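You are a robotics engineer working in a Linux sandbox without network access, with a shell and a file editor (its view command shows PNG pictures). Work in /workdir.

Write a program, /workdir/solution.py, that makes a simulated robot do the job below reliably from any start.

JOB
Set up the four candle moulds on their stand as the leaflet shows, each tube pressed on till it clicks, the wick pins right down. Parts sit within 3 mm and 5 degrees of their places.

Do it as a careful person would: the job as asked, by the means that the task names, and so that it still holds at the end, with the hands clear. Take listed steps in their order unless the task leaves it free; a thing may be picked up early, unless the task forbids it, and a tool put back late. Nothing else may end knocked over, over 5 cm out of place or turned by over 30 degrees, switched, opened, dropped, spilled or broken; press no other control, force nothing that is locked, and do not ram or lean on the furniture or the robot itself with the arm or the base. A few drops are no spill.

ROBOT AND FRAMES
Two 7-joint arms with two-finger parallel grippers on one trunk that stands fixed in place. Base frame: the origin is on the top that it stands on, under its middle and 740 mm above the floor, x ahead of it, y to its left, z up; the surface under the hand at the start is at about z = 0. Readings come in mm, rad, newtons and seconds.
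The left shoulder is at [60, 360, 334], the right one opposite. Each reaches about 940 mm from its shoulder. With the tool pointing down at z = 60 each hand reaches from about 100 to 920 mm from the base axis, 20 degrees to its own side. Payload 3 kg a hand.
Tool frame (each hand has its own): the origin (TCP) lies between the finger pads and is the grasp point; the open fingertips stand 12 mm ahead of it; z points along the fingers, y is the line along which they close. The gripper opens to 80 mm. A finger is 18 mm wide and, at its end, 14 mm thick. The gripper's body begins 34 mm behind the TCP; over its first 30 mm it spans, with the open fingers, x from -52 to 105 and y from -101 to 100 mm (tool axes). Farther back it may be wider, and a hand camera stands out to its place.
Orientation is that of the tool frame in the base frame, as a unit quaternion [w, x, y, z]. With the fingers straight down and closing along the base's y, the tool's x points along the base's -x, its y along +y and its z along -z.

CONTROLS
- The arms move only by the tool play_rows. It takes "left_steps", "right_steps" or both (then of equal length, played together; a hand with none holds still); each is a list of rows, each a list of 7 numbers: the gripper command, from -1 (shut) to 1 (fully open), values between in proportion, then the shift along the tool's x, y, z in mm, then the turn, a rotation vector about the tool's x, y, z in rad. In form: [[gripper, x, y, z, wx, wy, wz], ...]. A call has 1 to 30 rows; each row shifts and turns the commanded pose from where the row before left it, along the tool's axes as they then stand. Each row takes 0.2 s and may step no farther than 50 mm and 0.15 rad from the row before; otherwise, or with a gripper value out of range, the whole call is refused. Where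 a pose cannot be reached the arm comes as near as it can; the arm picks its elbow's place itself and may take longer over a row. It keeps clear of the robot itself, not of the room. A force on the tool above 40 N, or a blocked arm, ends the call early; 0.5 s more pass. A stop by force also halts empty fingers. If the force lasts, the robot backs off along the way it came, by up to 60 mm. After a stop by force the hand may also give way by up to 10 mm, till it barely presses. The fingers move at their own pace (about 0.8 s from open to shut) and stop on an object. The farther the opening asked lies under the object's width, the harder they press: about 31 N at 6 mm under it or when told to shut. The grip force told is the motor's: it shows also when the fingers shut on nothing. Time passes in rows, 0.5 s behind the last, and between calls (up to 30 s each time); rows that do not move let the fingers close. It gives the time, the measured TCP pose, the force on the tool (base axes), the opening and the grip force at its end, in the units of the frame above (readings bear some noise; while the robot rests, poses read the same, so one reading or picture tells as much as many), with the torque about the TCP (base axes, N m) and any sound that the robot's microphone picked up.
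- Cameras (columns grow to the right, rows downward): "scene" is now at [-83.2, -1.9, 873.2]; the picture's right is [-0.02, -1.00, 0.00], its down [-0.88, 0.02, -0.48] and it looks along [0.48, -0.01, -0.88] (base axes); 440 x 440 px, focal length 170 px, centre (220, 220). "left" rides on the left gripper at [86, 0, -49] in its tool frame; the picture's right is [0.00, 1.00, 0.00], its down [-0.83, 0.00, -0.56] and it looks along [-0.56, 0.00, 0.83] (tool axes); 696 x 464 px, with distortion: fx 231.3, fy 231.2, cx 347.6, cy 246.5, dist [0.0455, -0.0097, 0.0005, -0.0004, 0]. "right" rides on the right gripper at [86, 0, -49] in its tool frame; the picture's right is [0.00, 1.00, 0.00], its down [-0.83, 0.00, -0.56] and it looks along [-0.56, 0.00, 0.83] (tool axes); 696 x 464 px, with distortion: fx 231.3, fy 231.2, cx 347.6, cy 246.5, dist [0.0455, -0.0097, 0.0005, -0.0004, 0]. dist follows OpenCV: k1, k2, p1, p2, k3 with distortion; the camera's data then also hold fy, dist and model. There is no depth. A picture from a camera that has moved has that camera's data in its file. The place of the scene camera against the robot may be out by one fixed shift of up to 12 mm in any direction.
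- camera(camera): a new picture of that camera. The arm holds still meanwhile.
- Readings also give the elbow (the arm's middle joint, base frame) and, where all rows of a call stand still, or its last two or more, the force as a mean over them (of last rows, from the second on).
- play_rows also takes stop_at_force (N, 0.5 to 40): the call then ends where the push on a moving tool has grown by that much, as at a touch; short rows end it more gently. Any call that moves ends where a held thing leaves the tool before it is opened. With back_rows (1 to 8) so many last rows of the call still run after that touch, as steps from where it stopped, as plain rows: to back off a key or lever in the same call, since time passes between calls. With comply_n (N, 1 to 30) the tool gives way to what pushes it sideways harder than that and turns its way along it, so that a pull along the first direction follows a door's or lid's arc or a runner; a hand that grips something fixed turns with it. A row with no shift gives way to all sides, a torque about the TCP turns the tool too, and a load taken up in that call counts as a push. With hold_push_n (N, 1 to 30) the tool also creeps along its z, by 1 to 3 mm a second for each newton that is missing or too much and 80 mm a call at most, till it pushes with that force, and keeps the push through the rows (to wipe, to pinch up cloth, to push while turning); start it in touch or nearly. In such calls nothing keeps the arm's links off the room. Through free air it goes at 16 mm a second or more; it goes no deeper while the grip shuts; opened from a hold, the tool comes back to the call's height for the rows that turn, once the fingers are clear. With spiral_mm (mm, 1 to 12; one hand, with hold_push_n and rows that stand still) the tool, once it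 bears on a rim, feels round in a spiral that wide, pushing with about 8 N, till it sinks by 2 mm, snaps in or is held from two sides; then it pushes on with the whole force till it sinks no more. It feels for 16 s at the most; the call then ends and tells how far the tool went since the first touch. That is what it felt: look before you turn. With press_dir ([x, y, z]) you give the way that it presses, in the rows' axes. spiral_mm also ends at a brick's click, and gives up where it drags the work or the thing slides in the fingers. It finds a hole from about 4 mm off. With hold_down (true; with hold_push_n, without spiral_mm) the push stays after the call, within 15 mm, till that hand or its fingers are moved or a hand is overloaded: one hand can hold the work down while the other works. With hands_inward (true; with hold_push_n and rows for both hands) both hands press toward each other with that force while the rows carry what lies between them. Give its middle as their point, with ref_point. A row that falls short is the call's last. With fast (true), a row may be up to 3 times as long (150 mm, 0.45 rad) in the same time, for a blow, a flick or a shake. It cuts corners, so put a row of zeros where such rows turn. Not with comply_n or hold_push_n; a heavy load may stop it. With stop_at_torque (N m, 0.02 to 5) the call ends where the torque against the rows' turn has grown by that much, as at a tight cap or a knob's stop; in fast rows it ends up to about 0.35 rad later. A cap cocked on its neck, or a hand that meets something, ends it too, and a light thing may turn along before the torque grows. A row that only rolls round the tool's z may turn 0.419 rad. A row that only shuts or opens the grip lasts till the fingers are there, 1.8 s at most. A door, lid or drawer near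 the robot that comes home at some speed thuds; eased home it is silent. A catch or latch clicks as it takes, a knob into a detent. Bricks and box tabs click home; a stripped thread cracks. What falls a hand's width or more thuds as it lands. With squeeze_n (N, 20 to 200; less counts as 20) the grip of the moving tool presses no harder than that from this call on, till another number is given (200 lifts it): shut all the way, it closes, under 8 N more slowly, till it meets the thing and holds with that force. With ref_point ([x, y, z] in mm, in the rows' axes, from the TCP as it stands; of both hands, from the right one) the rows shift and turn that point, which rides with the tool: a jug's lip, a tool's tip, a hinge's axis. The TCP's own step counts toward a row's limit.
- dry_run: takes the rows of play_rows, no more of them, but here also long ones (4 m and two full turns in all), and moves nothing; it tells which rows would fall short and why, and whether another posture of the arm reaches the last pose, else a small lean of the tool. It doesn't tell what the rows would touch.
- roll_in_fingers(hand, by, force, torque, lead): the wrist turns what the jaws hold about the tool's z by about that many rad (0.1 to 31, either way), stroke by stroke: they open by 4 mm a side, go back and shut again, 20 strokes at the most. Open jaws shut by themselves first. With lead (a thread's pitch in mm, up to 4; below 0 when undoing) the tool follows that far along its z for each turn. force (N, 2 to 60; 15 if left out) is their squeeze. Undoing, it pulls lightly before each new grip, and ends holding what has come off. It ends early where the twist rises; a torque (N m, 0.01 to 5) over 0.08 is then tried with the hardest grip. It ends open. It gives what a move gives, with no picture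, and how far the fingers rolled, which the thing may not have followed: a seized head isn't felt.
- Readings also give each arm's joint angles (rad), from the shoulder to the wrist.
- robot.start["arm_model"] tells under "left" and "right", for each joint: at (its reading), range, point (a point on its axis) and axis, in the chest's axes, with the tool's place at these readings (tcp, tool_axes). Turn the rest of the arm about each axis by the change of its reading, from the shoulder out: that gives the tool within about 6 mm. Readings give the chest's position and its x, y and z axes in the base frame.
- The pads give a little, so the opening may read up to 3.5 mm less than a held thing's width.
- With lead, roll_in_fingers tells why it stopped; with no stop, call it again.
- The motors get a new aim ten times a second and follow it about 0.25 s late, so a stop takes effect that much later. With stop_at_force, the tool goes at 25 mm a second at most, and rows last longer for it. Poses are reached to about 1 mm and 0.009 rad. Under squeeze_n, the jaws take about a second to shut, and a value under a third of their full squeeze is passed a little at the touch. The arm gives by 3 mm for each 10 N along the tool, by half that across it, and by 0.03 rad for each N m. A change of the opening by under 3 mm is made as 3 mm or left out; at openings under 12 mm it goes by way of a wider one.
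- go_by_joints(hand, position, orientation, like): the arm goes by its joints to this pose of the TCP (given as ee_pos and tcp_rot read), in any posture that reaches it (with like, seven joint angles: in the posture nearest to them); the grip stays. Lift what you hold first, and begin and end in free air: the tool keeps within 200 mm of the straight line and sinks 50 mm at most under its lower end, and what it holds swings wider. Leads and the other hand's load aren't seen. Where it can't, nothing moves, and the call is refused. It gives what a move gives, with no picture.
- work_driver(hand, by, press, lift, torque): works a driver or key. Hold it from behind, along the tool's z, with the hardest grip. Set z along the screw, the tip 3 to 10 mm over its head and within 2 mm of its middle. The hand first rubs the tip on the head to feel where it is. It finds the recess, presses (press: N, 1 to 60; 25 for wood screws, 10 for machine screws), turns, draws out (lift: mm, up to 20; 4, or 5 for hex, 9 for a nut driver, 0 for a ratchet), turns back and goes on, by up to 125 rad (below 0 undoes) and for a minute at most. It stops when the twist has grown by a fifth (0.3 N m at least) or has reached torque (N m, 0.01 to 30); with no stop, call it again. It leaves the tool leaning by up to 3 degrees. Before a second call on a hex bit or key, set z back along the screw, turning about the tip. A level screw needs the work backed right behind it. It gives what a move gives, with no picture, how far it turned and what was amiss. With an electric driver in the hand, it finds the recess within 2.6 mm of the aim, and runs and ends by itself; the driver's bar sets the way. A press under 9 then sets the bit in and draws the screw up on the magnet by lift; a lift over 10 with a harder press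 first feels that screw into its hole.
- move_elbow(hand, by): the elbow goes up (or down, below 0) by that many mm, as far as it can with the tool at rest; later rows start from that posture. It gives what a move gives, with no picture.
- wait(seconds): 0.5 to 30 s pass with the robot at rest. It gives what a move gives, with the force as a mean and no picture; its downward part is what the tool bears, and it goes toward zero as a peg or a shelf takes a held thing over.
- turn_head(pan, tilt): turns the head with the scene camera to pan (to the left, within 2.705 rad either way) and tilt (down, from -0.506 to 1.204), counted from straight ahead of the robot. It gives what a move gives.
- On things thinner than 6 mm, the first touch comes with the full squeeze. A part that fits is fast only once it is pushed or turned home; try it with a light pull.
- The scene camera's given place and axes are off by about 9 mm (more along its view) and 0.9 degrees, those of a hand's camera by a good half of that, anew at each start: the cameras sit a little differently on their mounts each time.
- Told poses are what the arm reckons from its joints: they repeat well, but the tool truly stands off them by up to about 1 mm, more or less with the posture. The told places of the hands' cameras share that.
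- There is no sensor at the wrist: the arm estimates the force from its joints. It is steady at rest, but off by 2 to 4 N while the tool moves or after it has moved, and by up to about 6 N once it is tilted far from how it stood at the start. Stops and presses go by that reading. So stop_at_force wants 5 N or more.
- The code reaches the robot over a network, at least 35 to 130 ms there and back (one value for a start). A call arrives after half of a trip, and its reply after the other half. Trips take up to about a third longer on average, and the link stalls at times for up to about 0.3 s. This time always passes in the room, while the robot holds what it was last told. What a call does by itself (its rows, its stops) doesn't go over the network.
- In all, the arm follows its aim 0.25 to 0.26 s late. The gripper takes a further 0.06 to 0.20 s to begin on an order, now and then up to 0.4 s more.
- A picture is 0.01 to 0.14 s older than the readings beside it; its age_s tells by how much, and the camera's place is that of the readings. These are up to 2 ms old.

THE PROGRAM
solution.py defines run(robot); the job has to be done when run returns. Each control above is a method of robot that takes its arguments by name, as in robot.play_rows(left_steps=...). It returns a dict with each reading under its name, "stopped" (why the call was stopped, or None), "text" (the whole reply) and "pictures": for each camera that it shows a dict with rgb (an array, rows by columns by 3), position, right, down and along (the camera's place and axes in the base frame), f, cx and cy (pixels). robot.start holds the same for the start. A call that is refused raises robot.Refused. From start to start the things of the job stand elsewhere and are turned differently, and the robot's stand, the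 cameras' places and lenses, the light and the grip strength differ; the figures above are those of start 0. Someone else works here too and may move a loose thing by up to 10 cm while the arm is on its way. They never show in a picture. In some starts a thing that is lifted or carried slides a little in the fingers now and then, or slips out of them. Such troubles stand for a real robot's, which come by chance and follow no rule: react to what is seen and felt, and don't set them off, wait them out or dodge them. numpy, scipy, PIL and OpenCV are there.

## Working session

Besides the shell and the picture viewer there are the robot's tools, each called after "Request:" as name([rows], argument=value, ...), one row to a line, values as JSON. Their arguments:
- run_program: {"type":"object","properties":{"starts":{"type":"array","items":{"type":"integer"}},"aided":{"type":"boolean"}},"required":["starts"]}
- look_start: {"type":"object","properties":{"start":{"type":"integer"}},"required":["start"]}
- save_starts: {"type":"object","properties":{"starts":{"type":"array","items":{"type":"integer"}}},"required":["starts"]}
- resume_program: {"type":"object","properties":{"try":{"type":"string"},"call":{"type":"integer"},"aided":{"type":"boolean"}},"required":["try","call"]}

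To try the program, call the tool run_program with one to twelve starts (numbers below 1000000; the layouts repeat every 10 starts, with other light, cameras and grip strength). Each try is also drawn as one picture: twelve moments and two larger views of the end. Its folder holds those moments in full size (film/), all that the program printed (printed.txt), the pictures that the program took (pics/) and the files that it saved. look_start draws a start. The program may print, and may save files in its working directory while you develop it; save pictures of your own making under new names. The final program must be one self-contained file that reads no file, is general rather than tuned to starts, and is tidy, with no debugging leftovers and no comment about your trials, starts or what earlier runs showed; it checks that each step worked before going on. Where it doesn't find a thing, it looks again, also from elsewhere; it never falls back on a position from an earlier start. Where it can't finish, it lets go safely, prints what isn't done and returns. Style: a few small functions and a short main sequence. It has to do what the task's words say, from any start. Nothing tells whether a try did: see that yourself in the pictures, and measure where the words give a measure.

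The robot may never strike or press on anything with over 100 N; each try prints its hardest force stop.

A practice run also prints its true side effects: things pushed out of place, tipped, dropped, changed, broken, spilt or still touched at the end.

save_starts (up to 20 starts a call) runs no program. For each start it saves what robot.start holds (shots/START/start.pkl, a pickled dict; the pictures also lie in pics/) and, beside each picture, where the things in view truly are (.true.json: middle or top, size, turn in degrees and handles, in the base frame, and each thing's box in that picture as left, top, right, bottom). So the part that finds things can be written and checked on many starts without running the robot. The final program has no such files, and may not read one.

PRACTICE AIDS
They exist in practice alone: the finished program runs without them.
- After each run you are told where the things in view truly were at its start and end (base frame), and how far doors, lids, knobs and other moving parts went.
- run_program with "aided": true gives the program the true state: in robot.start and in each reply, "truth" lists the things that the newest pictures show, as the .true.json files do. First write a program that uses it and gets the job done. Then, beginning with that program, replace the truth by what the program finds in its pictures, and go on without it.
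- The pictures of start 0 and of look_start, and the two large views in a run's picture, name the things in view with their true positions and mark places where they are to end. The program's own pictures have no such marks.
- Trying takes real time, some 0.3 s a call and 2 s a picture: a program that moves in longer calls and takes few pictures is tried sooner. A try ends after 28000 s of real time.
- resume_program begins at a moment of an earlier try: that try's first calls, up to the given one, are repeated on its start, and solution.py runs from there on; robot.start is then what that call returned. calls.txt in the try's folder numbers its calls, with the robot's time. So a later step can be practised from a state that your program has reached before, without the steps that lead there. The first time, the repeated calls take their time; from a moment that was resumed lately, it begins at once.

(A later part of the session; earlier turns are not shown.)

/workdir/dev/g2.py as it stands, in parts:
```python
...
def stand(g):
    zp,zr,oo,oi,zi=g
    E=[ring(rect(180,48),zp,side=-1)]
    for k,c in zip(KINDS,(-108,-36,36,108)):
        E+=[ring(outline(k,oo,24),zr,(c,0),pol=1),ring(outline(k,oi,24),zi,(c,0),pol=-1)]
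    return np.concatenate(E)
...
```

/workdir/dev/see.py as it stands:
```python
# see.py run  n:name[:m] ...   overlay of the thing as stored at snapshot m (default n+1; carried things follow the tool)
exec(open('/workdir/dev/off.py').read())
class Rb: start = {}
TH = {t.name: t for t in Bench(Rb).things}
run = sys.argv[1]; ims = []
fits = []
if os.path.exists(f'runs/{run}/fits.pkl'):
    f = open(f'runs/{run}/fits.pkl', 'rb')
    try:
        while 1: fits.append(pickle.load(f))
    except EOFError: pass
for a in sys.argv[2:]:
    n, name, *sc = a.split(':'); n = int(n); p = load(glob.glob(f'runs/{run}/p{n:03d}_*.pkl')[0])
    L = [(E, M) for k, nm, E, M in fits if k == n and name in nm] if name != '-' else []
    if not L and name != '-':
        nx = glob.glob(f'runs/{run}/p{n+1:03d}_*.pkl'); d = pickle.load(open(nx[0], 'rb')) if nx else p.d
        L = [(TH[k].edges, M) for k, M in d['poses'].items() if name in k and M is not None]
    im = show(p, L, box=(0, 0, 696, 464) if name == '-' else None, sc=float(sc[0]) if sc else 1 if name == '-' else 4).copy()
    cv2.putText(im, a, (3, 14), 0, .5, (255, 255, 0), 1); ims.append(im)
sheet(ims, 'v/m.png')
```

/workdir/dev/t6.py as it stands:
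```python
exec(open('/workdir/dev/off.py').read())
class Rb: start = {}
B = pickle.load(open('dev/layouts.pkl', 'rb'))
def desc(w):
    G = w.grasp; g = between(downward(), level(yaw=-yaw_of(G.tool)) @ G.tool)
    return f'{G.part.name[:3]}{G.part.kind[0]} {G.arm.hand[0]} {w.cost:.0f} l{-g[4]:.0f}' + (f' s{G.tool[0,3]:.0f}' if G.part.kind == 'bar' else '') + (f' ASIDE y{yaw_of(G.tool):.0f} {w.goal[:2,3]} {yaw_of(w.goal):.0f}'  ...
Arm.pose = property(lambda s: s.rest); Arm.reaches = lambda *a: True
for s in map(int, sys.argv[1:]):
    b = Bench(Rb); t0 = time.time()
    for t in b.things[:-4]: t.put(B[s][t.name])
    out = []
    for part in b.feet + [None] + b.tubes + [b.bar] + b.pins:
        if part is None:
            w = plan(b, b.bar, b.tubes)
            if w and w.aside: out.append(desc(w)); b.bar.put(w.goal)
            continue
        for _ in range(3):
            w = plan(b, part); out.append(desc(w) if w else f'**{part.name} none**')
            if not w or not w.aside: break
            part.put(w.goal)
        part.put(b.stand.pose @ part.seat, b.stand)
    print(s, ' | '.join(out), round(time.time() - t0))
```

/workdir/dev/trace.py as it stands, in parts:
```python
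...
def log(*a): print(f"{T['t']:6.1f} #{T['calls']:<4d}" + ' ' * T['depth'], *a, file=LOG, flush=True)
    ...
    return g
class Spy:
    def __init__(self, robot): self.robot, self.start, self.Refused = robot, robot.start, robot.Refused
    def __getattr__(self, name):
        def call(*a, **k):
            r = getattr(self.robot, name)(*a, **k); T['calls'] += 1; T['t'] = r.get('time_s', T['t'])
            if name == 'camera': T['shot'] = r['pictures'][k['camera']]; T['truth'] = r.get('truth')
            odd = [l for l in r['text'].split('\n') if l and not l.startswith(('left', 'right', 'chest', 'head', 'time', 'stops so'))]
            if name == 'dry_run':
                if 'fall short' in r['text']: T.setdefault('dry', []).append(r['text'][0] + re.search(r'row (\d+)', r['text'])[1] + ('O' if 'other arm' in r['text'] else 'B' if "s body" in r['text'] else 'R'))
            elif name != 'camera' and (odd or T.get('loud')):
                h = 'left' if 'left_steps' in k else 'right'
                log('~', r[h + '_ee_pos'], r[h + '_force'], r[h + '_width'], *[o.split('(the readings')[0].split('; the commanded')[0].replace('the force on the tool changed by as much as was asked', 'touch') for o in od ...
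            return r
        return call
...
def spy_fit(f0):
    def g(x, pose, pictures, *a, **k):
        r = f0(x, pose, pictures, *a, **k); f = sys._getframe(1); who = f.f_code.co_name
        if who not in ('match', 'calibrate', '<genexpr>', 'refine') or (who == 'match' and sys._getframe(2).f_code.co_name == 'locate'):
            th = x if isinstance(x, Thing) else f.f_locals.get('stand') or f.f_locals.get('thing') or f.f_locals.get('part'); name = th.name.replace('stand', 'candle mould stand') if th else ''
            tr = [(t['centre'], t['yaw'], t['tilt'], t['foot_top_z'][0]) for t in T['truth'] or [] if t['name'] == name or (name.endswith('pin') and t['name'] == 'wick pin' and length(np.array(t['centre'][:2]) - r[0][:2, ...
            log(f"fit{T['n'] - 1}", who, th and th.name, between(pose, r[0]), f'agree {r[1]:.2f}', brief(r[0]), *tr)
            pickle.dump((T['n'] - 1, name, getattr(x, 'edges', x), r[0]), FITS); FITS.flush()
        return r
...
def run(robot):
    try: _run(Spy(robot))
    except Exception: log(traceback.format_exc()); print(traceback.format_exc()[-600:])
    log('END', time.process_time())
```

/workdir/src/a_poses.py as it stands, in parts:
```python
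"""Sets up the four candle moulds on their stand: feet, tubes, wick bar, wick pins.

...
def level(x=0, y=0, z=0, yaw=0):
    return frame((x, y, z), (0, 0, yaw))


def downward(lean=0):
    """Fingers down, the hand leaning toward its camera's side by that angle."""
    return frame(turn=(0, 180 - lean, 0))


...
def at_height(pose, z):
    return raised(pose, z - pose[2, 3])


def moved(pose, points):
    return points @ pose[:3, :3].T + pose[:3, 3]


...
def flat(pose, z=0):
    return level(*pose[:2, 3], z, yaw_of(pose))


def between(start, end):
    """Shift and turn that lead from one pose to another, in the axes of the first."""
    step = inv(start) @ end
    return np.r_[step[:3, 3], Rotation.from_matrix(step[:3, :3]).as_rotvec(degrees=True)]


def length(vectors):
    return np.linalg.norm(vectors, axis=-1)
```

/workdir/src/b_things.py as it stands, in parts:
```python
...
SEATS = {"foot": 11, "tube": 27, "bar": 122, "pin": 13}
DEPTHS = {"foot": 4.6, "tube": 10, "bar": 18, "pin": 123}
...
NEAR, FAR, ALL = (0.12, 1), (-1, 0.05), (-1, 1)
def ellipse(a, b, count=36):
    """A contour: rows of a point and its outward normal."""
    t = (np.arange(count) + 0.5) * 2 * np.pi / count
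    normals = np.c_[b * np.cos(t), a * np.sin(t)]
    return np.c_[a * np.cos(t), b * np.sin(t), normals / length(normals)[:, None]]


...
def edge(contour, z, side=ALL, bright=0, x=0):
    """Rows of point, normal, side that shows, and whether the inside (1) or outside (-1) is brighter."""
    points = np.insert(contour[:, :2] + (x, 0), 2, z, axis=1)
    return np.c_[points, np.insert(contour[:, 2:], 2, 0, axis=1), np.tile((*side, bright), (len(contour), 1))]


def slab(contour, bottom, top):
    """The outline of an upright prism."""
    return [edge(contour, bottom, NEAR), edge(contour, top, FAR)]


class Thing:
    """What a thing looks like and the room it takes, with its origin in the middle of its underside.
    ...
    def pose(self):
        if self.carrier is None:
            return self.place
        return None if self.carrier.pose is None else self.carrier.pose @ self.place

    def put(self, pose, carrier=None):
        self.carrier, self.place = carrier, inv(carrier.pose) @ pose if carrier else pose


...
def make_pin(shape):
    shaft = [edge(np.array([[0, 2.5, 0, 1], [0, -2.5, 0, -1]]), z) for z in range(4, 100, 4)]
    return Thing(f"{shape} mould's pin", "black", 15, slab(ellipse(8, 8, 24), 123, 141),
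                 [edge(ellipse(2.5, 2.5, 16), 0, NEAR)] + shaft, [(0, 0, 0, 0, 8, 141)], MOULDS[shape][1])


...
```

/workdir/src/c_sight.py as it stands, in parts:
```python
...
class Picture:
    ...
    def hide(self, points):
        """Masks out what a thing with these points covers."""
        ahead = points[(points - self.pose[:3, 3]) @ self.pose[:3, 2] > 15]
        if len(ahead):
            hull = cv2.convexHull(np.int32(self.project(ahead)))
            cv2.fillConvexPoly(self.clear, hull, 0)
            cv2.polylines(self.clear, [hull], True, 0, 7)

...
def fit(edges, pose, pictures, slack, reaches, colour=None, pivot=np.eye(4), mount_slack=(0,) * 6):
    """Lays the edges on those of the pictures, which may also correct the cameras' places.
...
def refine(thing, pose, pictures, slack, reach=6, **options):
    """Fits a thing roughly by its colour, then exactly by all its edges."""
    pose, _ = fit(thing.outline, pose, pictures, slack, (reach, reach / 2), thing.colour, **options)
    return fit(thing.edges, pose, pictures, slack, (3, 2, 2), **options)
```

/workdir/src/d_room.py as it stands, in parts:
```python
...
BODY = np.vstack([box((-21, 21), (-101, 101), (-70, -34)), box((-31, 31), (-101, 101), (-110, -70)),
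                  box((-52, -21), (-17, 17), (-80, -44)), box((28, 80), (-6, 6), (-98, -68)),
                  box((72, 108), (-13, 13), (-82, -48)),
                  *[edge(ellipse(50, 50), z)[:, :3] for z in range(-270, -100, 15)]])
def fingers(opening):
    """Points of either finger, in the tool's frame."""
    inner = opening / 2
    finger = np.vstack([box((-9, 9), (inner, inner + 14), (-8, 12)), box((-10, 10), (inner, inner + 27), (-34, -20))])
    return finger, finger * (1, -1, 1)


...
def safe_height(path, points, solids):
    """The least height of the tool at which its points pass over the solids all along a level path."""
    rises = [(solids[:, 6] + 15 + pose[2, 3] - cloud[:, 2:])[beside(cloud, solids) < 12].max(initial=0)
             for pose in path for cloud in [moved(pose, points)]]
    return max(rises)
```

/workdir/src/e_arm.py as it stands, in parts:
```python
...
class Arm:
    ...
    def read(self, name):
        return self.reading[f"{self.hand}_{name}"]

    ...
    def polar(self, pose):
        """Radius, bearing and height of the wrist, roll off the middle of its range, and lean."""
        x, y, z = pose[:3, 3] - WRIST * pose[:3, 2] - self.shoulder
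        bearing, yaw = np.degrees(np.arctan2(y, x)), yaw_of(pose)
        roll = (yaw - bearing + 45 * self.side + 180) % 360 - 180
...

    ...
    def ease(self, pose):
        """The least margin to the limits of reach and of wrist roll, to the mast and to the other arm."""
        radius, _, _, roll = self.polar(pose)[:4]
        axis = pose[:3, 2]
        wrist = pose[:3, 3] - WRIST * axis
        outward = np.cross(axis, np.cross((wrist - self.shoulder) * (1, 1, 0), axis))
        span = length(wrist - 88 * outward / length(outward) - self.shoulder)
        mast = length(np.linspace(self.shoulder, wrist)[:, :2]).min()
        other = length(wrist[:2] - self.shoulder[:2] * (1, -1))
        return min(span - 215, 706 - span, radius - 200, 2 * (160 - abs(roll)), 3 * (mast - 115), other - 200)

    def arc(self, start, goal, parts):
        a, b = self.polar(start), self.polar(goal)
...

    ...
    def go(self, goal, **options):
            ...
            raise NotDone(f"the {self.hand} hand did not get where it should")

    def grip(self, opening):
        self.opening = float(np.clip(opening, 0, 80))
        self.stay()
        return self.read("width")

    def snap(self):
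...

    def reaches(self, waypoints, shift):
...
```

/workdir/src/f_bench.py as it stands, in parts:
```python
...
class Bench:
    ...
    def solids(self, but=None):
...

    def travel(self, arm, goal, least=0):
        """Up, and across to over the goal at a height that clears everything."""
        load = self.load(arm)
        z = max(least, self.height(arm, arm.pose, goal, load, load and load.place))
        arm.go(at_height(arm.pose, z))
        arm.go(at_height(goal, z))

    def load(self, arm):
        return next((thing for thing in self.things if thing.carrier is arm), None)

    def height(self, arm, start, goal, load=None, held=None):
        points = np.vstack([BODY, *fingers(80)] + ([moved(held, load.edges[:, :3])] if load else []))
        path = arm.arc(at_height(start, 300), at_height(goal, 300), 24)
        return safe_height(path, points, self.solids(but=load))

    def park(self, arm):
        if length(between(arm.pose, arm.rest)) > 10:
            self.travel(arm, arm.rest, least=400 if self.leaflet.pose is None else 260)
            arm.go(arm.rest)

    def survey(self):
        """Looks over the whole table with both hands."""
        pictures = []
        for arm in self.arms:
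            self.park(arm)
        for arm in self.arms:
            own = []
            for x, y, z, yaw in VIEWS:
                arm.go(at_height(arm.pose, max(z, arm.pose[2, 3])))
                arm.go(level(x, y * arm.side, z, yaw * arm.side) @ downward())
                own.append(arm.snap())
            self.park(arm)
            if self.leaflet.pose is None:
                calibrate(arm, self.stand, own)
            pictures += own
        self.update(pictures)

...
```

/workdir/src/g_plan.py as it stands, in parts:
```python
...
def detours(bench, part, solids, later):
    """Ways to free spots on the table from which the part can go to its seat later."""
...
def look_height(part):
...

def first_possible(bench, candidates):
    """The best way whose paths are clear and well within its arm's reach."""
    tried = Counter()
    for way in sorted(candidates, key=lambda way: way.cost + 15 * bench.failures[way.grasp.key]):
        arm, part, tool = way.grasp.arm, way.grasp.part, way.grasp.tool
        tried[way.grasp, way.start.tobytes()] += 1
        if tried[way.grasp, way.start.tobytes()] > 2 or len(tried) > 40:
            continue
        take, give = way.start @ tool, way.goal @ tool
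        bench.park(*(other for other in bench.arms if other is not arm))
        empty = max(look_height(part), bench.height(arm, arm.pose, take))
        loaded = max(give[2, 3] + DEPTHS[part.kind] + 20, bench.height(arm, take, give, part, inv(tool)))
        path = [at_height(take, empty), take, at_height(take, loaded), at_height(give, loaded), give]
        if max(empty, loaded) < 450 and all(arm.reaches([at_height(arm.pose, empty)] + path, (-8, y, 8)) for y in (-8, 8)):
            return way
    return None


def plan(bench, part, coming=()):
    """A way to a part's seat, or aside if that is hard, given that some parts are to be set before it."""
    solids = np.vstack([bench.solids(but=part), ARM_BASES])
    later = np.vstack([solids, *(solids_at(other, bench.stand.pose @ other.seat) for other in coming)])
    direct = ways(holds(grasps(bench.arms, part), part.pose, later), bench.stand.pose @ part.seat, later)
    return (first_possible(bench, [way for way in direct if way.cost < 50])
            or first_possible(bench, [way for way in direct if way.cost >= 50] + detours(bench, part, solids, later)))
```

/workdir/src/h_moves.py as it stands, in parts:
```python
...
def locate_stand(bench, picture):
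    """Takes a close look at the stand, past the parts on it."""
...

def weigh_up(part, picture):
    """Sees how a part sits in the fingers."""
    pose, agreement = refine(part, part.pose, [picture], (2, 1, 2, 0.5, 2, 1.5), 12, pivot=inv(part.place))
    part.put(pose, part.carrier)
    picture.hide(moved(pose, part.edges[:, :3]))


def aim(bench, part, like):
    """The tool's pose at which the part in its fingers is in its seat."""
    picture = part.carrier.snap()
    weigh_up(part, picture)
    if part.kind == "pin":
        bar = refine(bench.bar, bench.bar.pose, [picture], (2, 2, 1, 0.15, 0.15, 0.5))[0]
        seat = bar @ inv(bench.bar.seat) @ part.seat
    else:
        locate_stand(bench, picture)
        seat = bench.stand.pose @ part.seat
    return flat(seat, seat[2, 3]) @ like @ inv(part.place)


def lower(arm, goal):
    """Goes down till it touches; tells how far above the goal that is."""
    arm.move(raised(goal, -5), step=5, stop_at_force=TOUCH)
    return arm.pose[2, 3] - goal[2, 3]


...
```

```bash
cd /workdir; sed -n '/carry_out.*wick bar/,$p' runs/015_start2/log.txt | head -52 | cut -c1-200
```

```text
 373.5 #294  carry_out  <wick bar right cost 21 lean -0 shift 40 askew -0 [157.5  81.   15. ]@85.9 -> [305.4  65.5 136.4]@93.2>
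 375.8 #295   grip right 40.00 => 39.60
 378.7 #298   fit53 match wick bar [-2.9  0.6 -1.9  0.   0.  -0.1] agree 0.70 [153.8  38.2  -1.9]@85.8 ([154.0, 40.0, 7.0], -94.0, 0, 0.0)
 380.3 #300   fit54 match wick bar [ 3.3 -0.3 -0.3  0.   0.   0.1] agree 0.94 [154.3  41.5  -0.3]@85.8 ([154.0, 40.0, 7.0], -94.0, 0, 0.0)
 384.6 #303   grip right 0 => 25.90
 389.0 #307   fit55 weigh_up wick bar [ 0.9 -0.2 -2.   0.1  0.3  0.1] agree 0.65 [399.4  31.8 157.7]@93.5 ([399.0, 30.0, 167.0], -86.0, 0, 159.0)
 389.0 #307   fit55 locate_stand stand [-0.1  0.   0.3 -0.  -0.3  0.1] agree 0.81 [307.7  25.6   0.3]@-86.7 ([307.0, 25.0, 70.0], -87.0, 0, 0.0)
 390.1 #309   fit56 weigh_up wick bar [-0.1  0.3  0.6  0.1 -1.1  0.3] agree 0.61 [396.5  31.7 153.8]@93.8 ([397.0, 30.0, 162.0], -86.0, 0, 155.0)
 390.1 #309   fit56 locate_stand stand [ 0.1 -0.2  0.4 -0.  -0.2 -0. ] agree 0.75 [307.5  25.5   0.4]@-86.8 ([307.0, 25.0, 70.0], -87.0, 0, 0.0)
 394.5 #312    ~ [305.3, 66.3, 136.8] [-3.8, -1.4, -1.5] 25.9 stopped in row 6 (right hand): touch
 394.5 #312   lower => -1.44
 395.4 #313   grip right 40.00 => 40.00
 396.4 #315    fit57 locate_stand stand [-0.1 -0.3  0.1  0.  -0.4 -0.1] agree 0.93 [307.1  25.6   0.1]@-86.8 ([307.0, 25.0, 70.0], -87.0, 0, 0.0)
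 396.4 #315    fit57 seated wick bar [ 0.2 -1.3 -0.4 -7.4  0.5 -0.1] agree 0.90 [305.8  26.3 121.6]@-86.9 ([307.0, 25.0, 129.0], -87.0, 0, 122.0)
 396.4 #315   seated => True
 396.4 #317  carry_out  <round mould's pin right cost 31 lean -0 shift 0 askew -0 [449.3 241.7 144. ]@77.0 -> [301.1 134.6 150.2]@93.2>
 398.7 #318   grip right 29.86 => 29.90
 401.4 #321   fit58 match pin block [ 0.8  0.1 -0.1  0.   0.  -0.1] agree 0.97 [462.8 301.   -0.1]@76.9 ([463.0, 300.0, 25.0], -103.0, 0, 0.0)
 402.6 #323   fit59 match pin block [-0.3 -0.2  0.   0.   0.  -0. ] agree 0.84 [463.  300.7   0. ]@76.9 ([463.0, 300.0, 25.0], -103.0, 0, 0.0)
 406.8 #326   grip right 0 => 15.10
 411.3 #330   fit60 weigh_up round mould's pin [ 7.  -0.4 -5.6  0.   0.3 -0. ] agree 0.87 [300.4 140.  149.6]@93.3 ([300.0, 133.0, 224.0], -87.0, 1, 154.0)
 411.3 #330   fit60 aim wick bar [-0.2  0.3 -5.6 -0.  -0.  -0.1] agree 0.77 [307.4  26.7 116.4]@-87.0 ([307.0, 25.0, 129.0], -87.0, 0, 122.0)
 412.2 #332   fit61 weigh_up round mould's pin [ 1.8 -0.   0.7 -0.  -0.7  0. ] agree 0.82 [301.2 136.5 142.3]@92.7 ([301.0, 127.0, 217.0], -87.0, 0, 146.0)
 412.2 #332   fit61 aim wick bar [-0.1  0.1 -3.5 -0.   0.  -0.1] agree 0.85 [307.2  26.6 118.5]@-87.0 ([307.0, 25.0, 129.0], -87.0, 0, 122.0)
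 415.0 #335    ~ [301.4, 125.8, 274.6] [-1.6, -0.9, 0.7] 15.1 stopped in row 3 (right hand): touch
 415.0 #335   lower => 122.92
 432.2 #336   ~ [302.8, 125.6, 271.9] [-1.6, 0.6, 6.5] 14.8 the right tool went since the first touch: [1.3, -0.7, -2.6]
 433.3 #337    ~ [302.9, 125.2, 271.6] [-0.5, 1.5, -1.5] 14.8 stopped in row 3 (right hand): touch
 433.3 #337   lower => 119.92
 434.8 #340   fit62 weigh_up round mould's pin [ 1.2  1.7  3.6  0.7 -0.4 -0. ] agree 0.96 [300.7 134.6 147.3]@93.0 ([301.0, 124.0, 222.0], -75.0, 3, 151.0)
 434.8 #340   fit62 aim wick bar [-0.5  0.3 -4.4 -0.  -0.  -0.1] agree 0.77 [307.3  27.  117.7]@-86.9 ([307.0, 25.0, 129.0], -87.0, 0, 122.0)
 437.6 #343    ~ [301.8, 126.2, 271.2] [-2.5, -0.8, 1.6] 14.8 stopped in row 3 (right hand): touch
 437.6 #343   lower => 123.90
 454.7 #344   ~ [302.1, 126.2, 269.3] [-2.6, 0.5, 7.5] 14.8 the right tool went since the first touch: [0.0, -0.5, -1.7]
 455.8 #345    ~ [301.9, 126.6, 269.3] [-1.6, -0.5, 2.3] 14.8 stopped in row 2 (right hand): touch
 455.8 #345   lower => 122.00
 457.3 #348   fit63 weigh_up round mould's pin [-1.5 -0.6  1.6 -0.2  0.5 -0.1] agree 0.95 [302.4 132.  144.4]@93.0 ([302.0, 121.0, 219.0], -71.0, 4, 148.0)
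 457.3 #348   fit63 aim wick bar [-0.1  0.6 -5.2 -0.   0.  -0. ] agree 0.83 [307.7  26.6 116.9]@-86.9 ([308.0, 25.0, 129.0], -87.0, 2, 122.0)
 460.1 #351    ~ [301.9, 127.1, 269.2] [-1.9, -1.2, 0.9] 14.8 stopped in row 3 (right hand): touch
 460.1 #351   lower => 124.37
 477.2 #352   ~ [301.7, 125.6, 269.1] [-1.5, 1.2, 10.0] 14.8 the right tool went since the first touch: [-0.7, -1.0, -0.2]
 478.3 #353    ~ [301.8, 125.6, 269.1] [-2.4, -0.9, 2.5] 14.8 stopped in row 2 (right hand): touch
 478.3 #353   lower => 124.27
 481.4 #357   fit64 weigh_up round mould's pin [-1.6 -0.  -0.5 -0.2  0.7  0.1] agree 0.83 [450.  240.5 150.5]@76.7 ([447.0, 230.0, 225.0], -87.0, 5, 154.0)
 484.3 #359    ~ [447.4, 234.7, 183.2] [-2.1, 0.7, 0.2] 14.8 stopped in row 5 (right hand): touch
 484.3 #359   lower => 39.01
 485.3 #360    ~ [447.4, 234.7, 183.1] [-2.0, 0.0, -0.3] 29.9 heard: thud
 485.3 #360   grip right 29.86 => 29.90
 486.2 #361  RAISED in carry_out NotDone("the round mould's pin did not go in")
 486.2 #361  recover 
 487.2 #362   grip left 68.70 => 68.80
 488.1 #363   grip right 39.90 => 40.00
```

```bash
cd /workdir; python dev/see.py 015_start2 "61:-" "61:pin:4" "61:bar:2" "57:bar:1.5" "59:-"; python - <<'E'
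import pickle, numpy as np
from scipy.spatial.transform import Rotation as R
s = pickle.load(open('shots/1/start.pkl','rb')); m = s['arm_model']['left']
print(m.keys()); J = m['joints'] if 'joints' in m else None
print(J if J else m)
E
```

```text
dict_keys(['at', 'range', 'point', 'axis', 'slides', 'tcp', 'tool_axes'])
{'at': [-0.22445, -0.23562, 0.02635, 2.46196, 0.00716, 0.91577, -0.20455], 'range': [[-2.86234, 2.86234], [-1.72788, 1.72788], [-2.86234, 2.86234], [0.10472, 3.03687], [-2.86234, 2.86234], [-0.57596, 3.12414], [-3.64774, 2.07694]], 'point': [[60.0, 360.0, 0.0], [60.0, 360.0, 0.0], [-11.9, 343.6, 307.3], [66.7, 359.3, 326.6], [414.2, 430.4, 157.9], [414.2, 430.4, 157.9], [500.3, 448.2, 50.8]], 'axis': [[0.0, 0.0, -1.0], [-0.2227, 0.9749, 0.0], [0.2277, 0.052, -0.9724], [-0.1975, 0.9803, 0.0062], [-0.7763, -0.1603, 0.6096], [-0.2018, 0.9794, 0.0006], [0.0006, -0.0004, 1.0]], 'slides': [False, False, False, False, False, False, False], 'tcp': [500.3, 448.2, -49.2], 'tool_axes': [[-1.0, 0.0014, 0.0006], [0.0014, 1.0, 0.0004], [-0.0006, 0.0004, -1.0]]}
```

View /workdir/v/m.png

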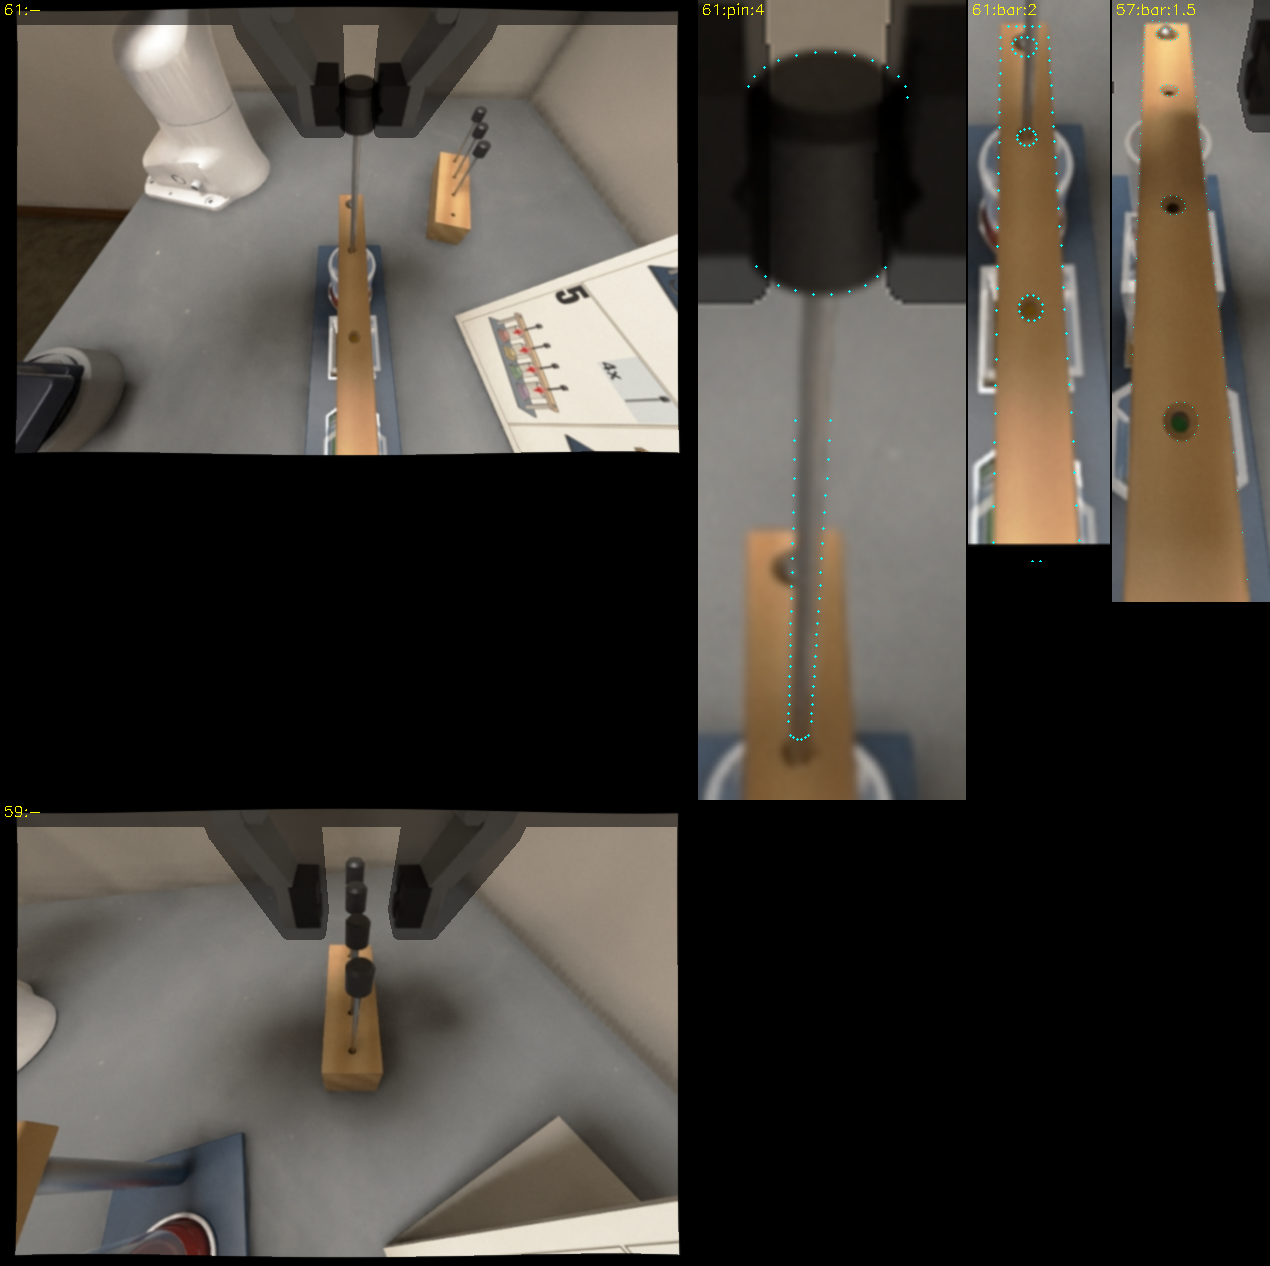

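```bash
cd /workdir; cat > dev/fk.py <<'E'
import pickle, numpy as np
from scipy.spatial.transform import Rotation as R
np.set_printoptions(precision=0, suppress=True)
S = pickle.load(open('/workdir/shots/1/start.pkl','rb'))
def fk(hand, q):
    m = S['arm_model'][hand]; P = np.array(m['point'] + [m['tcp']], float); A = np.array(m['axis'], float)
    for i in range(7):
        r = R.from_rotvec(A[i] * (q[i] - m['at'][i])); P[i+1:] = r.apply(P[i+1:] - P[i]) + P[i]; A[i+1:] = r.apply(A[i+1:]) if i < 6 else A[i+1:]
    return P + (0, 0, 334)
if __name__ == '__main__':
    for q in ([-1.74, 0.883, 1.998, 2.597, -0.857, 1.182, 0.709], [1.747, -1.114, -1.309, 2.512, -1.14, 1.157, 0.276], [0.267, 1.164, 1.129, 1.93, -0.719, 0.791, -1.271]):
        print(*fk('left', q)[2:])
E
python dev/fk.py
cat > dev/t7.py <<'E'
exec(open('/workdir/dev/off.py').read())
for n in (60, 61, 62, 63, 64):
    p = load(glob.glob(f'runs/015_start2/p{n:03d}_*.pkl')[0]); d = p.d
    tr = [t for t in d['truth'] if t['name'] == 'wick pin' and t['centre'][2] > 150][0]
    tool = d['tool']; pose = tool @ inv(level(0, 0, 138) @ downward())
    print(n, tr['centre'], tr['tilt'], pose[:3, 3])
    for r, R in ((2.5, 8), (2, 8), (1.5, 8), (2, 7.5)):
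        shaft = [edge(np.array([[0, r, 0, 1], [0, -r, 0, -1]]), z) for z in range(4, 120, 4)]
        t = Thing('x pin', 'black', 15, slab(ellipse(R, R, 24), 123, 141), [edge(ellipse(r, r, 16), 0, NEAR)] + shaft, [(0,0,0,0,8,141)])
        q, a = fit(t.edges, pose, [p], (2, 1, 0, 1, 2, 0), (12, 6, 3, 2), pivot=level(0, 0, 138))
        print('  ', r, R, q[:3, 3], moved(q, np.array([0, 0, 70.5])), between(pose, q)[3:], round(a, 2))
E
python dev/t7.py
```

```text
[ 19. 601. 535.] [ 96. 592. 561.] [387. 346. 466.] [387. 346. 466.] [444. 278. 359.] [444. 278. 259.]
[110. 639. 473.] [186. 616. 493.] [418. 302. 445.] [418. 302. 445.] [467. 207. 357.] [479. 192. 259.]
[340. 283. 459.] [334. 208. 427.] [ 253. -134.  251.] [ 253. -134.  251.] [ 196. -232.  171.] [ 148. -242.   84.]
60 [300.0, 133.0, 224.0] 1 [300.44 133.03 155.31]
   2.5 8 [300.15 133.97 155.3 ] [300.3 134.3 225.8] [ 0.04 -0.3  -0.  ] 0.56
   2 8 [300.51 133.36 155.3 ] [300.63 134.03 225.8 ] [ 0.03 -0.03 -0.  ] 0.9
   1.5 8 [300.4  128.04 155.46] [300.26 131.45 225.88] [-0.05  2.21 -0.  ] 0.53
   2 7.5 [300.5  133.33 155.31] [300.63 133.73 225.8 ] [ 0.03 -0.25 -0.  ] 0.9
61 [301.0, 127.0, 217.0] 0 [301.16 127.66 147.11]
   2.5 8 [300.85 127.37 147.12] [300.87 127.43 217.62] [ 0.04  0.69 -0.  ] 0.56
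   2 8 [301.28 127.06 147.12] [301.25 127.31 217.62] [ 0.    0.86 -0.  ] 0.86
   1.5 8 [300.98 126.44 147.12] [300.85 126.96 217.62] [-0.08  1.08 -0.  ] 0.51
   2 7.5 [301.26 127.03 147.11] [301.25 127.01 217.61] [ 0.    0.63 -0.  ] 0.86
62 [301.0, 124.0, 222.0] 3 [302.52 124.74 148.71]
   2.5 8 [300.89 123.81 148.91] [301.37 128.14 219.27] [0.72 3.01 0.  ] 0.7
   2 8 [300.64 123.27 148.95] [301.35 127.9  219.29] [0.92 3.24 0.  ] 0.88
   1.5 8 [300.2  122.67 148.98] [300.81 127.55 219.31] [0.85 3.45 0.  ] 0.57
   2 7.5 [300.62 123.32 148.93] [301.36 127.77 219.29] [0.93 3.1  0.  ] 0.91
63 [302.0, 121.0, 219.0] 4 [303.49 123.51 144.23]
   2.5 8 [302.22 120.55 144.74] [301.68 127.4  214.9 ] [ 0.81  4.75 -0.  ] 0.71
   2 8 [302.5  119.86 144.81] [301.71 127.06 214.94] [ 0.62  5.05 -0.  ] 0.8
   1.5 8 [301.91 119.36 144.85] [301.17 126.78 214.95] [ 0.67  5.23 -0.  ] 0.49
   2 7.5 [302.5  119.88 144.76] [301.73 126.77 214.92] [0.62 4.8  0.  ] 0.83
64 [447.0, 230.0, 225.0] 5 [448.94 233.67 150.81]
   2.5 8 [446.31 228.39 151.51] [448.04 235.52 221.62] [ 0.63  5.64 -0.  ] 0.75
   2 8 [446.47 227.8  151.55] [447.81 235.28 221.64] [ 0.26  5.84 -0.  ] 0.79
   1.5 8 [446.02 227.27 151.6 ] [447.31 235.01 221.67] [ 0.17  6.04 -0.  ] 0.46
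   2 7.5 [446.48 227.83 151.49] [447.72 235.02 221.62] [ 0.24  5.59 -0.  ] 0.78
```

```bash
cd /workdir; cat > dev/t7.py <<'E'
exec(open('/workdir/dev/off.py').read())
for n in (60, 61, 62, 63, 64):
    p = load(glob.glob(f'runs/015_start2/p{n:03d}_*.pkl')[0]); d = p.d
    tr = [t for t in d['truth'] if t['name'] == 'wick pin' and t['centre'][2] > 150][0]
    tool = d['tool']; pose = tool @ inv(level(0, 0, 138) @ downward())
    print(n, tr['centre'], tr['tilt'], tr['foot_top_z'], pose[:3, 3])
    r, R = 2, 8
    shaft = [edge(np.array([[0, r, 0, 1], [0, -r, 0, -1]]), z) for z in range(4, 120, 8)]
    t = Thing('x pin', 'black', 15, slab(ellipse(R, R, 24), 123, 141), [edge(ellipse(r, r, 16), 0, NEAR)] + shaft, [(0,0,0,0,8,141)])
    for sl in ((2, 1, 2, 1, 2, 0), (0.5, 1, 0.5, 1, 2, 0)):
        q, a = refine(t, pose, [p], sl, 12, pivot=level(0, 0, 138))
        print('  ', q[:3, 3], moved(q, np.array([0, 0, 138])) - tool[:3, 3], between(pose, q)[3:], round(a, 2))
E
python dev/t7.py
```

```text
60 [300.0, 133.0, 224.0] 1 [154.0, 295.0] [300.44 133.03 155.31]
   [300.6  139.66 149.78] [ 0.03  7.54 -5.54] [-0.03  0.38 -0.  ] 0.92
   [301.75  89.02 163.21] [-0.21  0.24  0.14] [ 0.44 18.74 -0.06] 0.42
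61 [301.0, 127.0, 217.0] 0 [146.0, 287.0] [301.16 127.66 147.11]
   [301.38 135.8  142.5 ] [ 0.03  7.69 -4.62] [-0.09 -0.18  0.  ] 0.94
   [300.77  90.58 152.32] [-0.14  1.41  0.19] [ 0.85 16.15 -0.1 ] 0.37
62 [301.0, 124.0, 222.0] 3 [151.0, 293.0] [302.52 124.74 148.71]
   [300.79 130.64 147.69] [-0.12  7.75 -1.04] [ 0.71  0.73 -0.  ] 0.84
   [300.71 130.27 147.56] [-0.11  8.05 -1.2 ] [ 0.76  1.01 -0.  ] 0.84
63 [302.0, 121.0, 219.0] 4 [148.0, 290.0] [303.49 123.51 144.23]
   [302.01 142.8  131.86] [  0.17  25.86 -12.6 ] [ 0.83  2.69 -0.01] 0.59
   [302.4  120.33 143.81] [ 0.01 -0.17 -0.48] [ 0.52  1.22 -0.  ] 0.73
64 [447.0, 230.0, 225.0] 5 [154.0, 296.0] [448.94 233.67 150.81]
   [449.2  237.44 150.89] [1.38 7.24 0.01] [0.12 1.51 0.  ] 0.73
   [449.19 236.76 150.76] [ 1.42  7.6  -0.15] [0.04 1.93 0.  ] 0.72
```

```bash
cd /workdir; cat > dev/ed.py <<'E'
def sub(f, a, b, n=1):
    f = '/workdir/' + f; s = open(f).read(); assert a in s, (f, a); open(f, 'w').write(s.replace(a, b, n))
def between_(f, a, b, new):
    f = '/workdir/' + f; s = open(f).read(); i = s.index(a); j = s.index(b, i + 1) if b else len(s); open(f, 'w').write(s[:i] + new + s[j:])
E
python - <<'E'
exec(open('/workdir/dev/ed.py').read())
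sub('src/b_things.py', "[[0, 2.5, 0, 1], [0, -2.5, 0, -1]]), z) for z in range(4, 100, 4)]", "[[0, 2, 0, 1], [0, -2, 0, -1]]), z) for z in range(4, 120, 6)]")
sub('src/b_things.py', "ellipse(2.5, 2.5, 16)", "ellipse(2, 2, 16)")
sub('src/e_arm.py', '''to the mast and to the other arm."""''', '''to the mast, the other arm and the wall."""''')
sub('src/e_arm.py', '''        return min(span - 215, 706 - span, radius - 200, 2 * (160 - abs(roll)), 3 * (mast - 115), other - 200)
''', '''        return min(span - 215, 706 - span, radius - 200, 2 * (160 - abs(roll)),
                   3 * (mast - 115), other - 200, 570 - abs(wrist[1]))
''')
sub('src/e_arm.py', '''    def grip(self, opening):''', '''    def sweep(self, goal):
        """A long move through free air, in legs between which the elbow is kept up and so off the wall."""
        change = abs(self.polar(goal) - self.polar(self.pose))
        for pose in self.arc(self.pose, goal, int(max(change / (200, 25, 300, 70, 25, 25, 25))) + 1)[1:]:
            upright = level(*self.shoulder, self.polar(self.pose)[1])
            if abs(moved(inv(upright), self.read("elbow"))[1]) > 70:
                self.reading = self.robot.move_elbow(hand=self.hand, by=200)
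            self.go(pose)

    def grip(self, opening):''')
between_('src/f_bench.py', "    def travel(", "    def survey(", '''    def load(self, arm):
        return next((thing for thing in self.things if thing.carrier is arm), None)

    def route(self, arm, start, goal, least, load=None, held=None):
        """The two corners of a path up from a pose and across to over a goal, high enough to clear everything."""
        points = np.vstack([BODY, *fingers(80)] + ([moved(held, load.edges[:, :3])] if load else []))
        z = safe_height(arm.arc(at_height(start, 300), at_height(goal, 300), 24), points, self.solids(but=load))
        return [at_height(start, max(z, start[2, 3])), at_height(goal, max(z, least))]

    def travel(self, arm, goal, least):
        load = self.load(arm)
        for corner in self.route(arm, arm.pose, goal, least, load, load and load.place):
            arm.sweep(corner)

    def park(self, arm):
        if length(between(arm.pose, arm.rest)) > 10:
            if self.leaflet.pose is None:
                arm.go(at_height(arm.pose, arm.rest[2, 3]))
            self.travel(arm, arm.rest, least=arm.rest[2, 3])

''')
sub('src/f_bench.py', "                arm.go(level(x, y * arm.side", "                arm.sweep(level(x, y * arm.side")
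between_('src/g_plan.py', "def first_possible", "def plan", '''def first_possible(bench, candidates, margin):
    """The best way whose path is clear and, by some margin, within its arm's reach."""
    tried = Counter()
    for way in sorted(candidates, key=lambda way: way.cost + 15 * bench.failures[way.grasp.key]):
        arm, part, tool = way.grasp.arm, way.grasp.part, way.grasp.tool
        tried[way.grasp, way.start.tobytes()] += 1
        if tried[way.grasp, way.start.tobytes()] > 2 or len(tried) > 40:
            continue
        take, give = way.start @ tool, way.goal @ tool
        bench.park(*(other for other in bench.arms if other is not arm))
        path = [*bench.route(arm, arm.pose, take, look_height(part)), take,
                *bench.route(arm, take, give, give[2, 3] + DEPTHS[part.kind] + 20, part, inv(tool)), give]
        if max(pose[2, 3] for pose in path) < 450 and all(arm.reaches(path, (-margin, y, 0)) for y in {-margin, margin}):
            return way
    return None


''')
between_('src/g_plan.py', "    return (first_possible", None, '''    way = first_possible(bench, [way for way in direct if way.cost < 50], 8)
    if way:
        return way
    every = direct + detours(bench, part, solids, later)
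    return first_possible(bench, every, 8) or first_possible(bench, every, 0)


''')
between_('src/h_moves.py', "def weigh_up", "def lower", '''def weigh_up(part, picture):
    """Sees how a part sits in the fingers."""
    if part.kind == "pin":
        pose, _ = fit(part.edges, part.pose, [picture], (2, 1, 0, 1, 2, 0), (12, 6, 3, 2), pivot=inv(part.place))
    else:
        pose, _ = refine(part, part.pose, [picture], (2, 1, 2, 0.5, 2, 1.5), 12, pivot=inv(part.place))
    part.put(pose, part.carrier)
    picture.hide(moved(pose, part.edges[:, :3]))


def aim(bench, part, like):
    """The tool's pose at which the part in its fingers is in its seat."""
    picture = part.carrier.snap()
    weigh_up(part, picture)
    if part.kind == "pin":
        bar = flat(bench.bar.pose, SEATS["bar"])
        seat = refine(bench.bar, bar, [picture], (2, 2, 0, 0, 0, 0.5))[0] @ inv(bench.bar.seat) @ part.seat
    else:
        locate_stand(bench, picture)
        seat = bench.stand.pose @ part.seat
    return flat(seat, seat[2, 3]) @ like @ inv(part.place)


''')
sub('dev/trace.py', "            odd = [", """            if 'left_elbow' in r:
                h = k.get('hand') or ('left' if 'left_steps' in k else 'right'); T['ey'] = max(T.get('ey', 0), r['left_elbow'][1], -r['right_elbow'][1])
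                print(T['calls'], name, h, r[h + '_ee_pos'], r[h + '_elbow'], r[h + '_joint angles'], file=ELB, flush=True)
            odd = [""")
sub('dev/trace.py', "class Spy:", "ELB = open('elbow.txt', 'w')\nclass Spy:")
sub('dev/trace.py', "log('END', time.process_time())", "log('END', time.process_time(), 'elbow y', T.get('ey'))")
E
python dev/t6.py 4; ./mk.sh dev/trace.py
```

```text
4 rouf r 26 l-10 | squf r 32 l20 | hexf l 30 l10 | ovaf r 114 l30 ASIDE y90 [360. 320.] 45 | ovaf l 47 l20 | wicb r 65 l-0 s80 ASIDE y-0 [160.  80.] 90 | rout l 37 l30 | squt r 15 l-0 | hext l 18 l-0 | ovat r 23 l-0 | wicb r 25 l-0 s0 | roup l 30 l10 | squp l 26 l-0 | hexp l 25 l-0 | ovap l 24 l-0 23
1069 solution.py
```

Request:
run_program(starts=[1,2,4,7], aided=true)

```text
start 1: the program ran to its end; ended at 935 s after 759 calls; force stops 0; side effects: none; picture: runs/016_start1/film.png
truly, at the start (base frame, mm): candle mould stand middle [301.0, 39.0, 70.0], turned -98.0 degrees; round foot middle [363.0, 272.0, 13.0], turned -105.0 degrees; hexagonal foot middle [352.0, 385.0, 13.0], turned -109.0 degrees; wick pin middle [471.0, 410.0, 77.0], turned -87.0 degrees; wick pin middle [473.0, 370.0, 77.0], turned -88.0 degrees; wick pin middle [475.0, 330.0, 77.0], turned -87.0 degrees; wick pin middle [477.0, 290.0, 77.0], turned -87.0 degrees; round tube middle [146.0, -242.0, 40.0], turned -71.0 degrees; square tube middle [452.0, -275.0, 40.0], turned -98.0 degrees; hexagonal tube middle [276.0, -227.0, 40.0], turned -103.0 degrees; oval tube middle [365.0, -220.0, 40.0], turned -113.0 degrees; leaflet middle [588.0, 21.0, 133.0], turned -76.0 degrees; pin block middle [473.0, 349.0, 25.0], turned -87.0 degrees
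truly, at the end (base frame, mm): candle mould stand middle [301.0, 39.0, 70.0], turned -98.0 degrees; round foot middle [316.0, 147.0, 24.0], turned -180.0 degrees; square foot middle [306.0, 74.0, 24.0], turned -97.0 degrees; hexagonal foot middle [297.0, 3.0, 24.0], turned 142.0 degrees; oval foot middle [287.0, -69.0, 24.0], turned -98.0 degrees; wick bar middle [301.0, 39.0, 129.0], turned -98.0 degrees; wick pin middle [395.0, 250.0, 5.0], turned 33.0 degrees; wick pin middle [315.0, 147.0, 83.0], turned -97.0 degrees; round tube middle [316.0, 147.0, 67.0], turned -162.0 degrees; square tube middle [306.0, 74.0, 67.0], turned -7.0 degrees; hexagonal tube middle [297.0, 3.0, 67.0], turned -158.0 degrees; oval tube middle [287.0, -69.0, 67.0], turned -97.0 degrees; pin block middle [473.0, 349.0, 25.0], turned -87.0 degrees; square candle middle [660.0, -510.0, 41.0], turned -70.0 degrees; hexagonal candle middle [660.0, -430.0, 41.0], turned -90.0 degrees
Looking again: the round tube was not seen.
Looking again: the square mould's pin did not go in.
Looking again: the square mould's pin was not seen.
Looking again: the square mould's pin was not seen.
Not done: too many tries.

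start 2: the program ran to its end; ended at 161 s after 135 calls; force stops 0; side effects: none; picture: runs/016_start2/film.png
truly, at the start (base frame, mm): candle mould stand middle [307.0, 25.0, 70.0], turned -87.0 degrees; round foot middle [351.0, 264.0, 13.0], turned -104.0 degrees; hexagonal foot middle [347.0, 364.0, 13.0], turned -76.0 degrees; wick pin middle [477.0, 359.0, 77.0], turned -103.0 degrees; wick pin middle [468.0, 320.0, 77.0], turned -103.0 degrees; wick pin middle [459.0, 281.0, 77.0], turned -103.0 degrees; wick pin middle [450.0, 242.0, 77.0], turned -103.0 degrees; round tube middle [207.0, -250.0, 40.0], turned -121.0 degrees; square tube middle [368.0, -354.0, 40.0], turned -84.0 degrees; hexagonal tube middle [296.0, -221.0, 40.0], turned -96.0 degrees; oval tube middle [372.0, -269.0, 40.0], turned -61.0 degrees; leaflet middle [584.0, -72.0, 133.0], turned -76.0 degrees; pin block middle [463.0, 300.0, 25.0], turned -103.0 degrees
truly, at the end (base frame, mm): candle mould stand middle [307.0, 25.0, 70.0], turned -87.0 degrees; round foot middle [300.0, 132.0, 24.0], turned -79.0 degrees; square foot middle [305.0, 61.0, 24.0], turned -87.0 degrees; hexagonal foot middle [346.0, 367.0, 13.0], turned -75.0 degrees; oval foot middle [241.0, 362.0, 13.0], turned -117.0 degrees; round tube middle [207.0, -250.0, 40.0], turned -121.0 degrees; square tube middle [368.0, -354.0, 40.0], turned -84.0 degrees; hexagonal tube middle [296.0, -221.0, 40.0], turned -96.0 degrees; oval tube middle [372.0, -269.0, 40.0], turned -61.0 degrees; pin block middle [463.0, 300.0, 25.0], turned -103.0 degrees; square candle middle [660.0, -510.0, 41.0], turned -70.0 degrees; hexagonal candle middle [660.0, -430.0, 41.0], turned -90.0 degrees
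Looking again: the left hand did not get where it should.
Not done: the hexagonal foot is in hand.

start 4: the program ran to its end; ended at 409 s after 278 calls; force stops 0; side effects: none; picture: runs/016_start4/film.png
truly, at the start (base frame, mm): candle mould stand middle [292.0, 49.0, 70.0], turned -92.0 degrees; round foot middle [376.0, 285.0, 13.0], turned -74.0 degrees; square foot middle [152.0, 247.0, 13.0], turned -124.0 degrees; hexagonal foot middle [423.0, 365.0, 13.0], turned -100.0 degrees; oval foot middle [190.0, 341.0, 13.0], turned -83.0 degrees; wick bar middle [186.0, 11.0, 7.0], turned -86.0 degrees; wick pin middle [530.0, 406.0, 77.0], turned -100.0 degrees; wick pin middle [523.0, 367.0, 77.0], turned -100.0 degrees; wick pin middle [516.0, 327.0, 77.0], turned -100.0 degrees; wick pin middle [509.0, 288.0, 77.0], turned -100.0 degrees; round tube middle [170.0, -292.0, 40.0], turned -113.0 degrees; square tube middle [438.0, -239.0, 40.0], turned -126.0 degrees; hexagonal tube middle [259.0, -184.0, 40.0], turned -79.0 degrees; oval tube middle [443.0, -153.0, 40.0], turned -126.0 degrees; hexagonal candle middle [660.0, -380.0, 41.0], turned -90.0 degrees; square candle middle [660.0, -460.0, 41.0], turned -70.0 degrees
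truly, at the end (base frame, mm): candle mould stand middle [292.0, 49.0, 70.0], turned -92.0 degrees; round foot middle [296.0, 157.0, 24.0], turned -76.0 degrees; square foot middle [293.0, 84.0, 24.0], turned 179.0 degrees; hexagonal foot middle [291.0, 13.0, 24.0], turned -151.0 degrees; oval foot middle [289.0, -58.0, 24.0], turned -90.0 degrees; wick bar middle [186.0, 11.0, 7.0], turned -86.0 degrees; round tube middle [170.0, -292.0, 40.0], turned -113.0 degrees; square tube middle [438.0, -239.0, 40.0], turned -126.0 degrees; hexagonal tube middle [259.0, -184.0, 40.0], turned -79.0 degrees; oval tube middle [443.0, -153.0, 40.0], turned -126.0 degrees; pin block middle [518.0, 346.0, 25.0], turned -100.0 degrees; leaflet middle [619.0, -36.0, 133.0], turned -94.0 degrees
Not done: too many tries.

start 7: the program ran to its end; ended at 893 s after 695 calls; force stops 0; side effects: none; picture: runs/016_start7/film.png
truly, at the start (base frame, mm): candle mould stand middle [331.0, 21.0, 70.0], turned -94.0 degrees; round foot middle [373.0, 267.0, 13.0], turned -81.0 degrees; square foot middle [299.0, 264.0, 13.0], turned -57.0 degrees; hexagonal foot middle [370.0, 354.0, 13.0], turned -75.0 degrees; oval foot middle [252.0, 395.0, 13.0], turned -96.0 degrees; wick bar middle [213.0, 127.0, 7.0], turned -88.0 degrees; wick pin middle [455.0, 319.0, 77.0], turned -91.0 degrees; wick pin middle [455.0, 279.0, 77.0], turned -91.0 degrees; wick pin middle [454.0, 239.0, 77.0], turned -91.0 degrees; wick pin middle [453.0, 199.0, 77.0], turned -91.0 degrees; round tube middle [226.0, -329.0, 40.0], turned -97.0 degrees; square tube middle [349.0, -300.0, 40.0], turned -96.0 degrees; hexagonal tube middle [202.0, -243.0, 40.0], turned -116.0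 degrees; oval tube middle [329.0, -208.0, 40.0], turned -96.0 degrees; leaflet middle [563.0, -93.0, 133.0], turned -106.0 degrees; pin block middle [453.0, 258.0, 25.0], turned -91.0 degrees
truly, at the end (base frame, mm): candle mould stand middle [331.0, 21.0, 70.0], turned -94.0 degrees; round foot middle [339.0, 129.0, 24.0], turned -68.0 degrees; square foot middle [334.0, 56.0, 24.0], turned -94.0 degrees; hexagonal foot middle [329.0, -15.0, 24.0], turned -154.0 degrees; oval foot middle [323.0, -86.0, 24.0], turned -94.0 degrees; wick bar middle [331.0, 21.0, 129.0], turned -94.0 degrees; wick pin middle [456.0, 317.0, 77.0], turned -91.0 degrees; wick pin middle [397.0, 233.0, 5.0], turned 2.0 degrees; wick pin middle [334.0, 57.0, 83.0], turned -111.0 degrees; wick pin middle [338.0, 129.0, 84.0], turned -79.0 degrees; round tube middle [339.0, 129.0, 67.0], turned -147.0 degrees; square tube middle [334.0, 56.0, 67.0], turned -4.0 degrees; hexagonal tube middle [329.0, -15.0, 67.0], turned -93.0 degrees; oval tube middle [323.0, -86.0, 67.0], turned -93.0 degrees; pin block middle [454.0, 258.0, 25.0], turned -91.0 degrees; square candle middle [660.0, -510.0, 41.0], turned -70.0 degrees
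Looking again: the hexagonal mould's pin did not go in.
Looking again: the hexagonal mould's pin was not seen.
Looking again: the hexagonal mould's pin was not seen.
Not done: too many tries.
```

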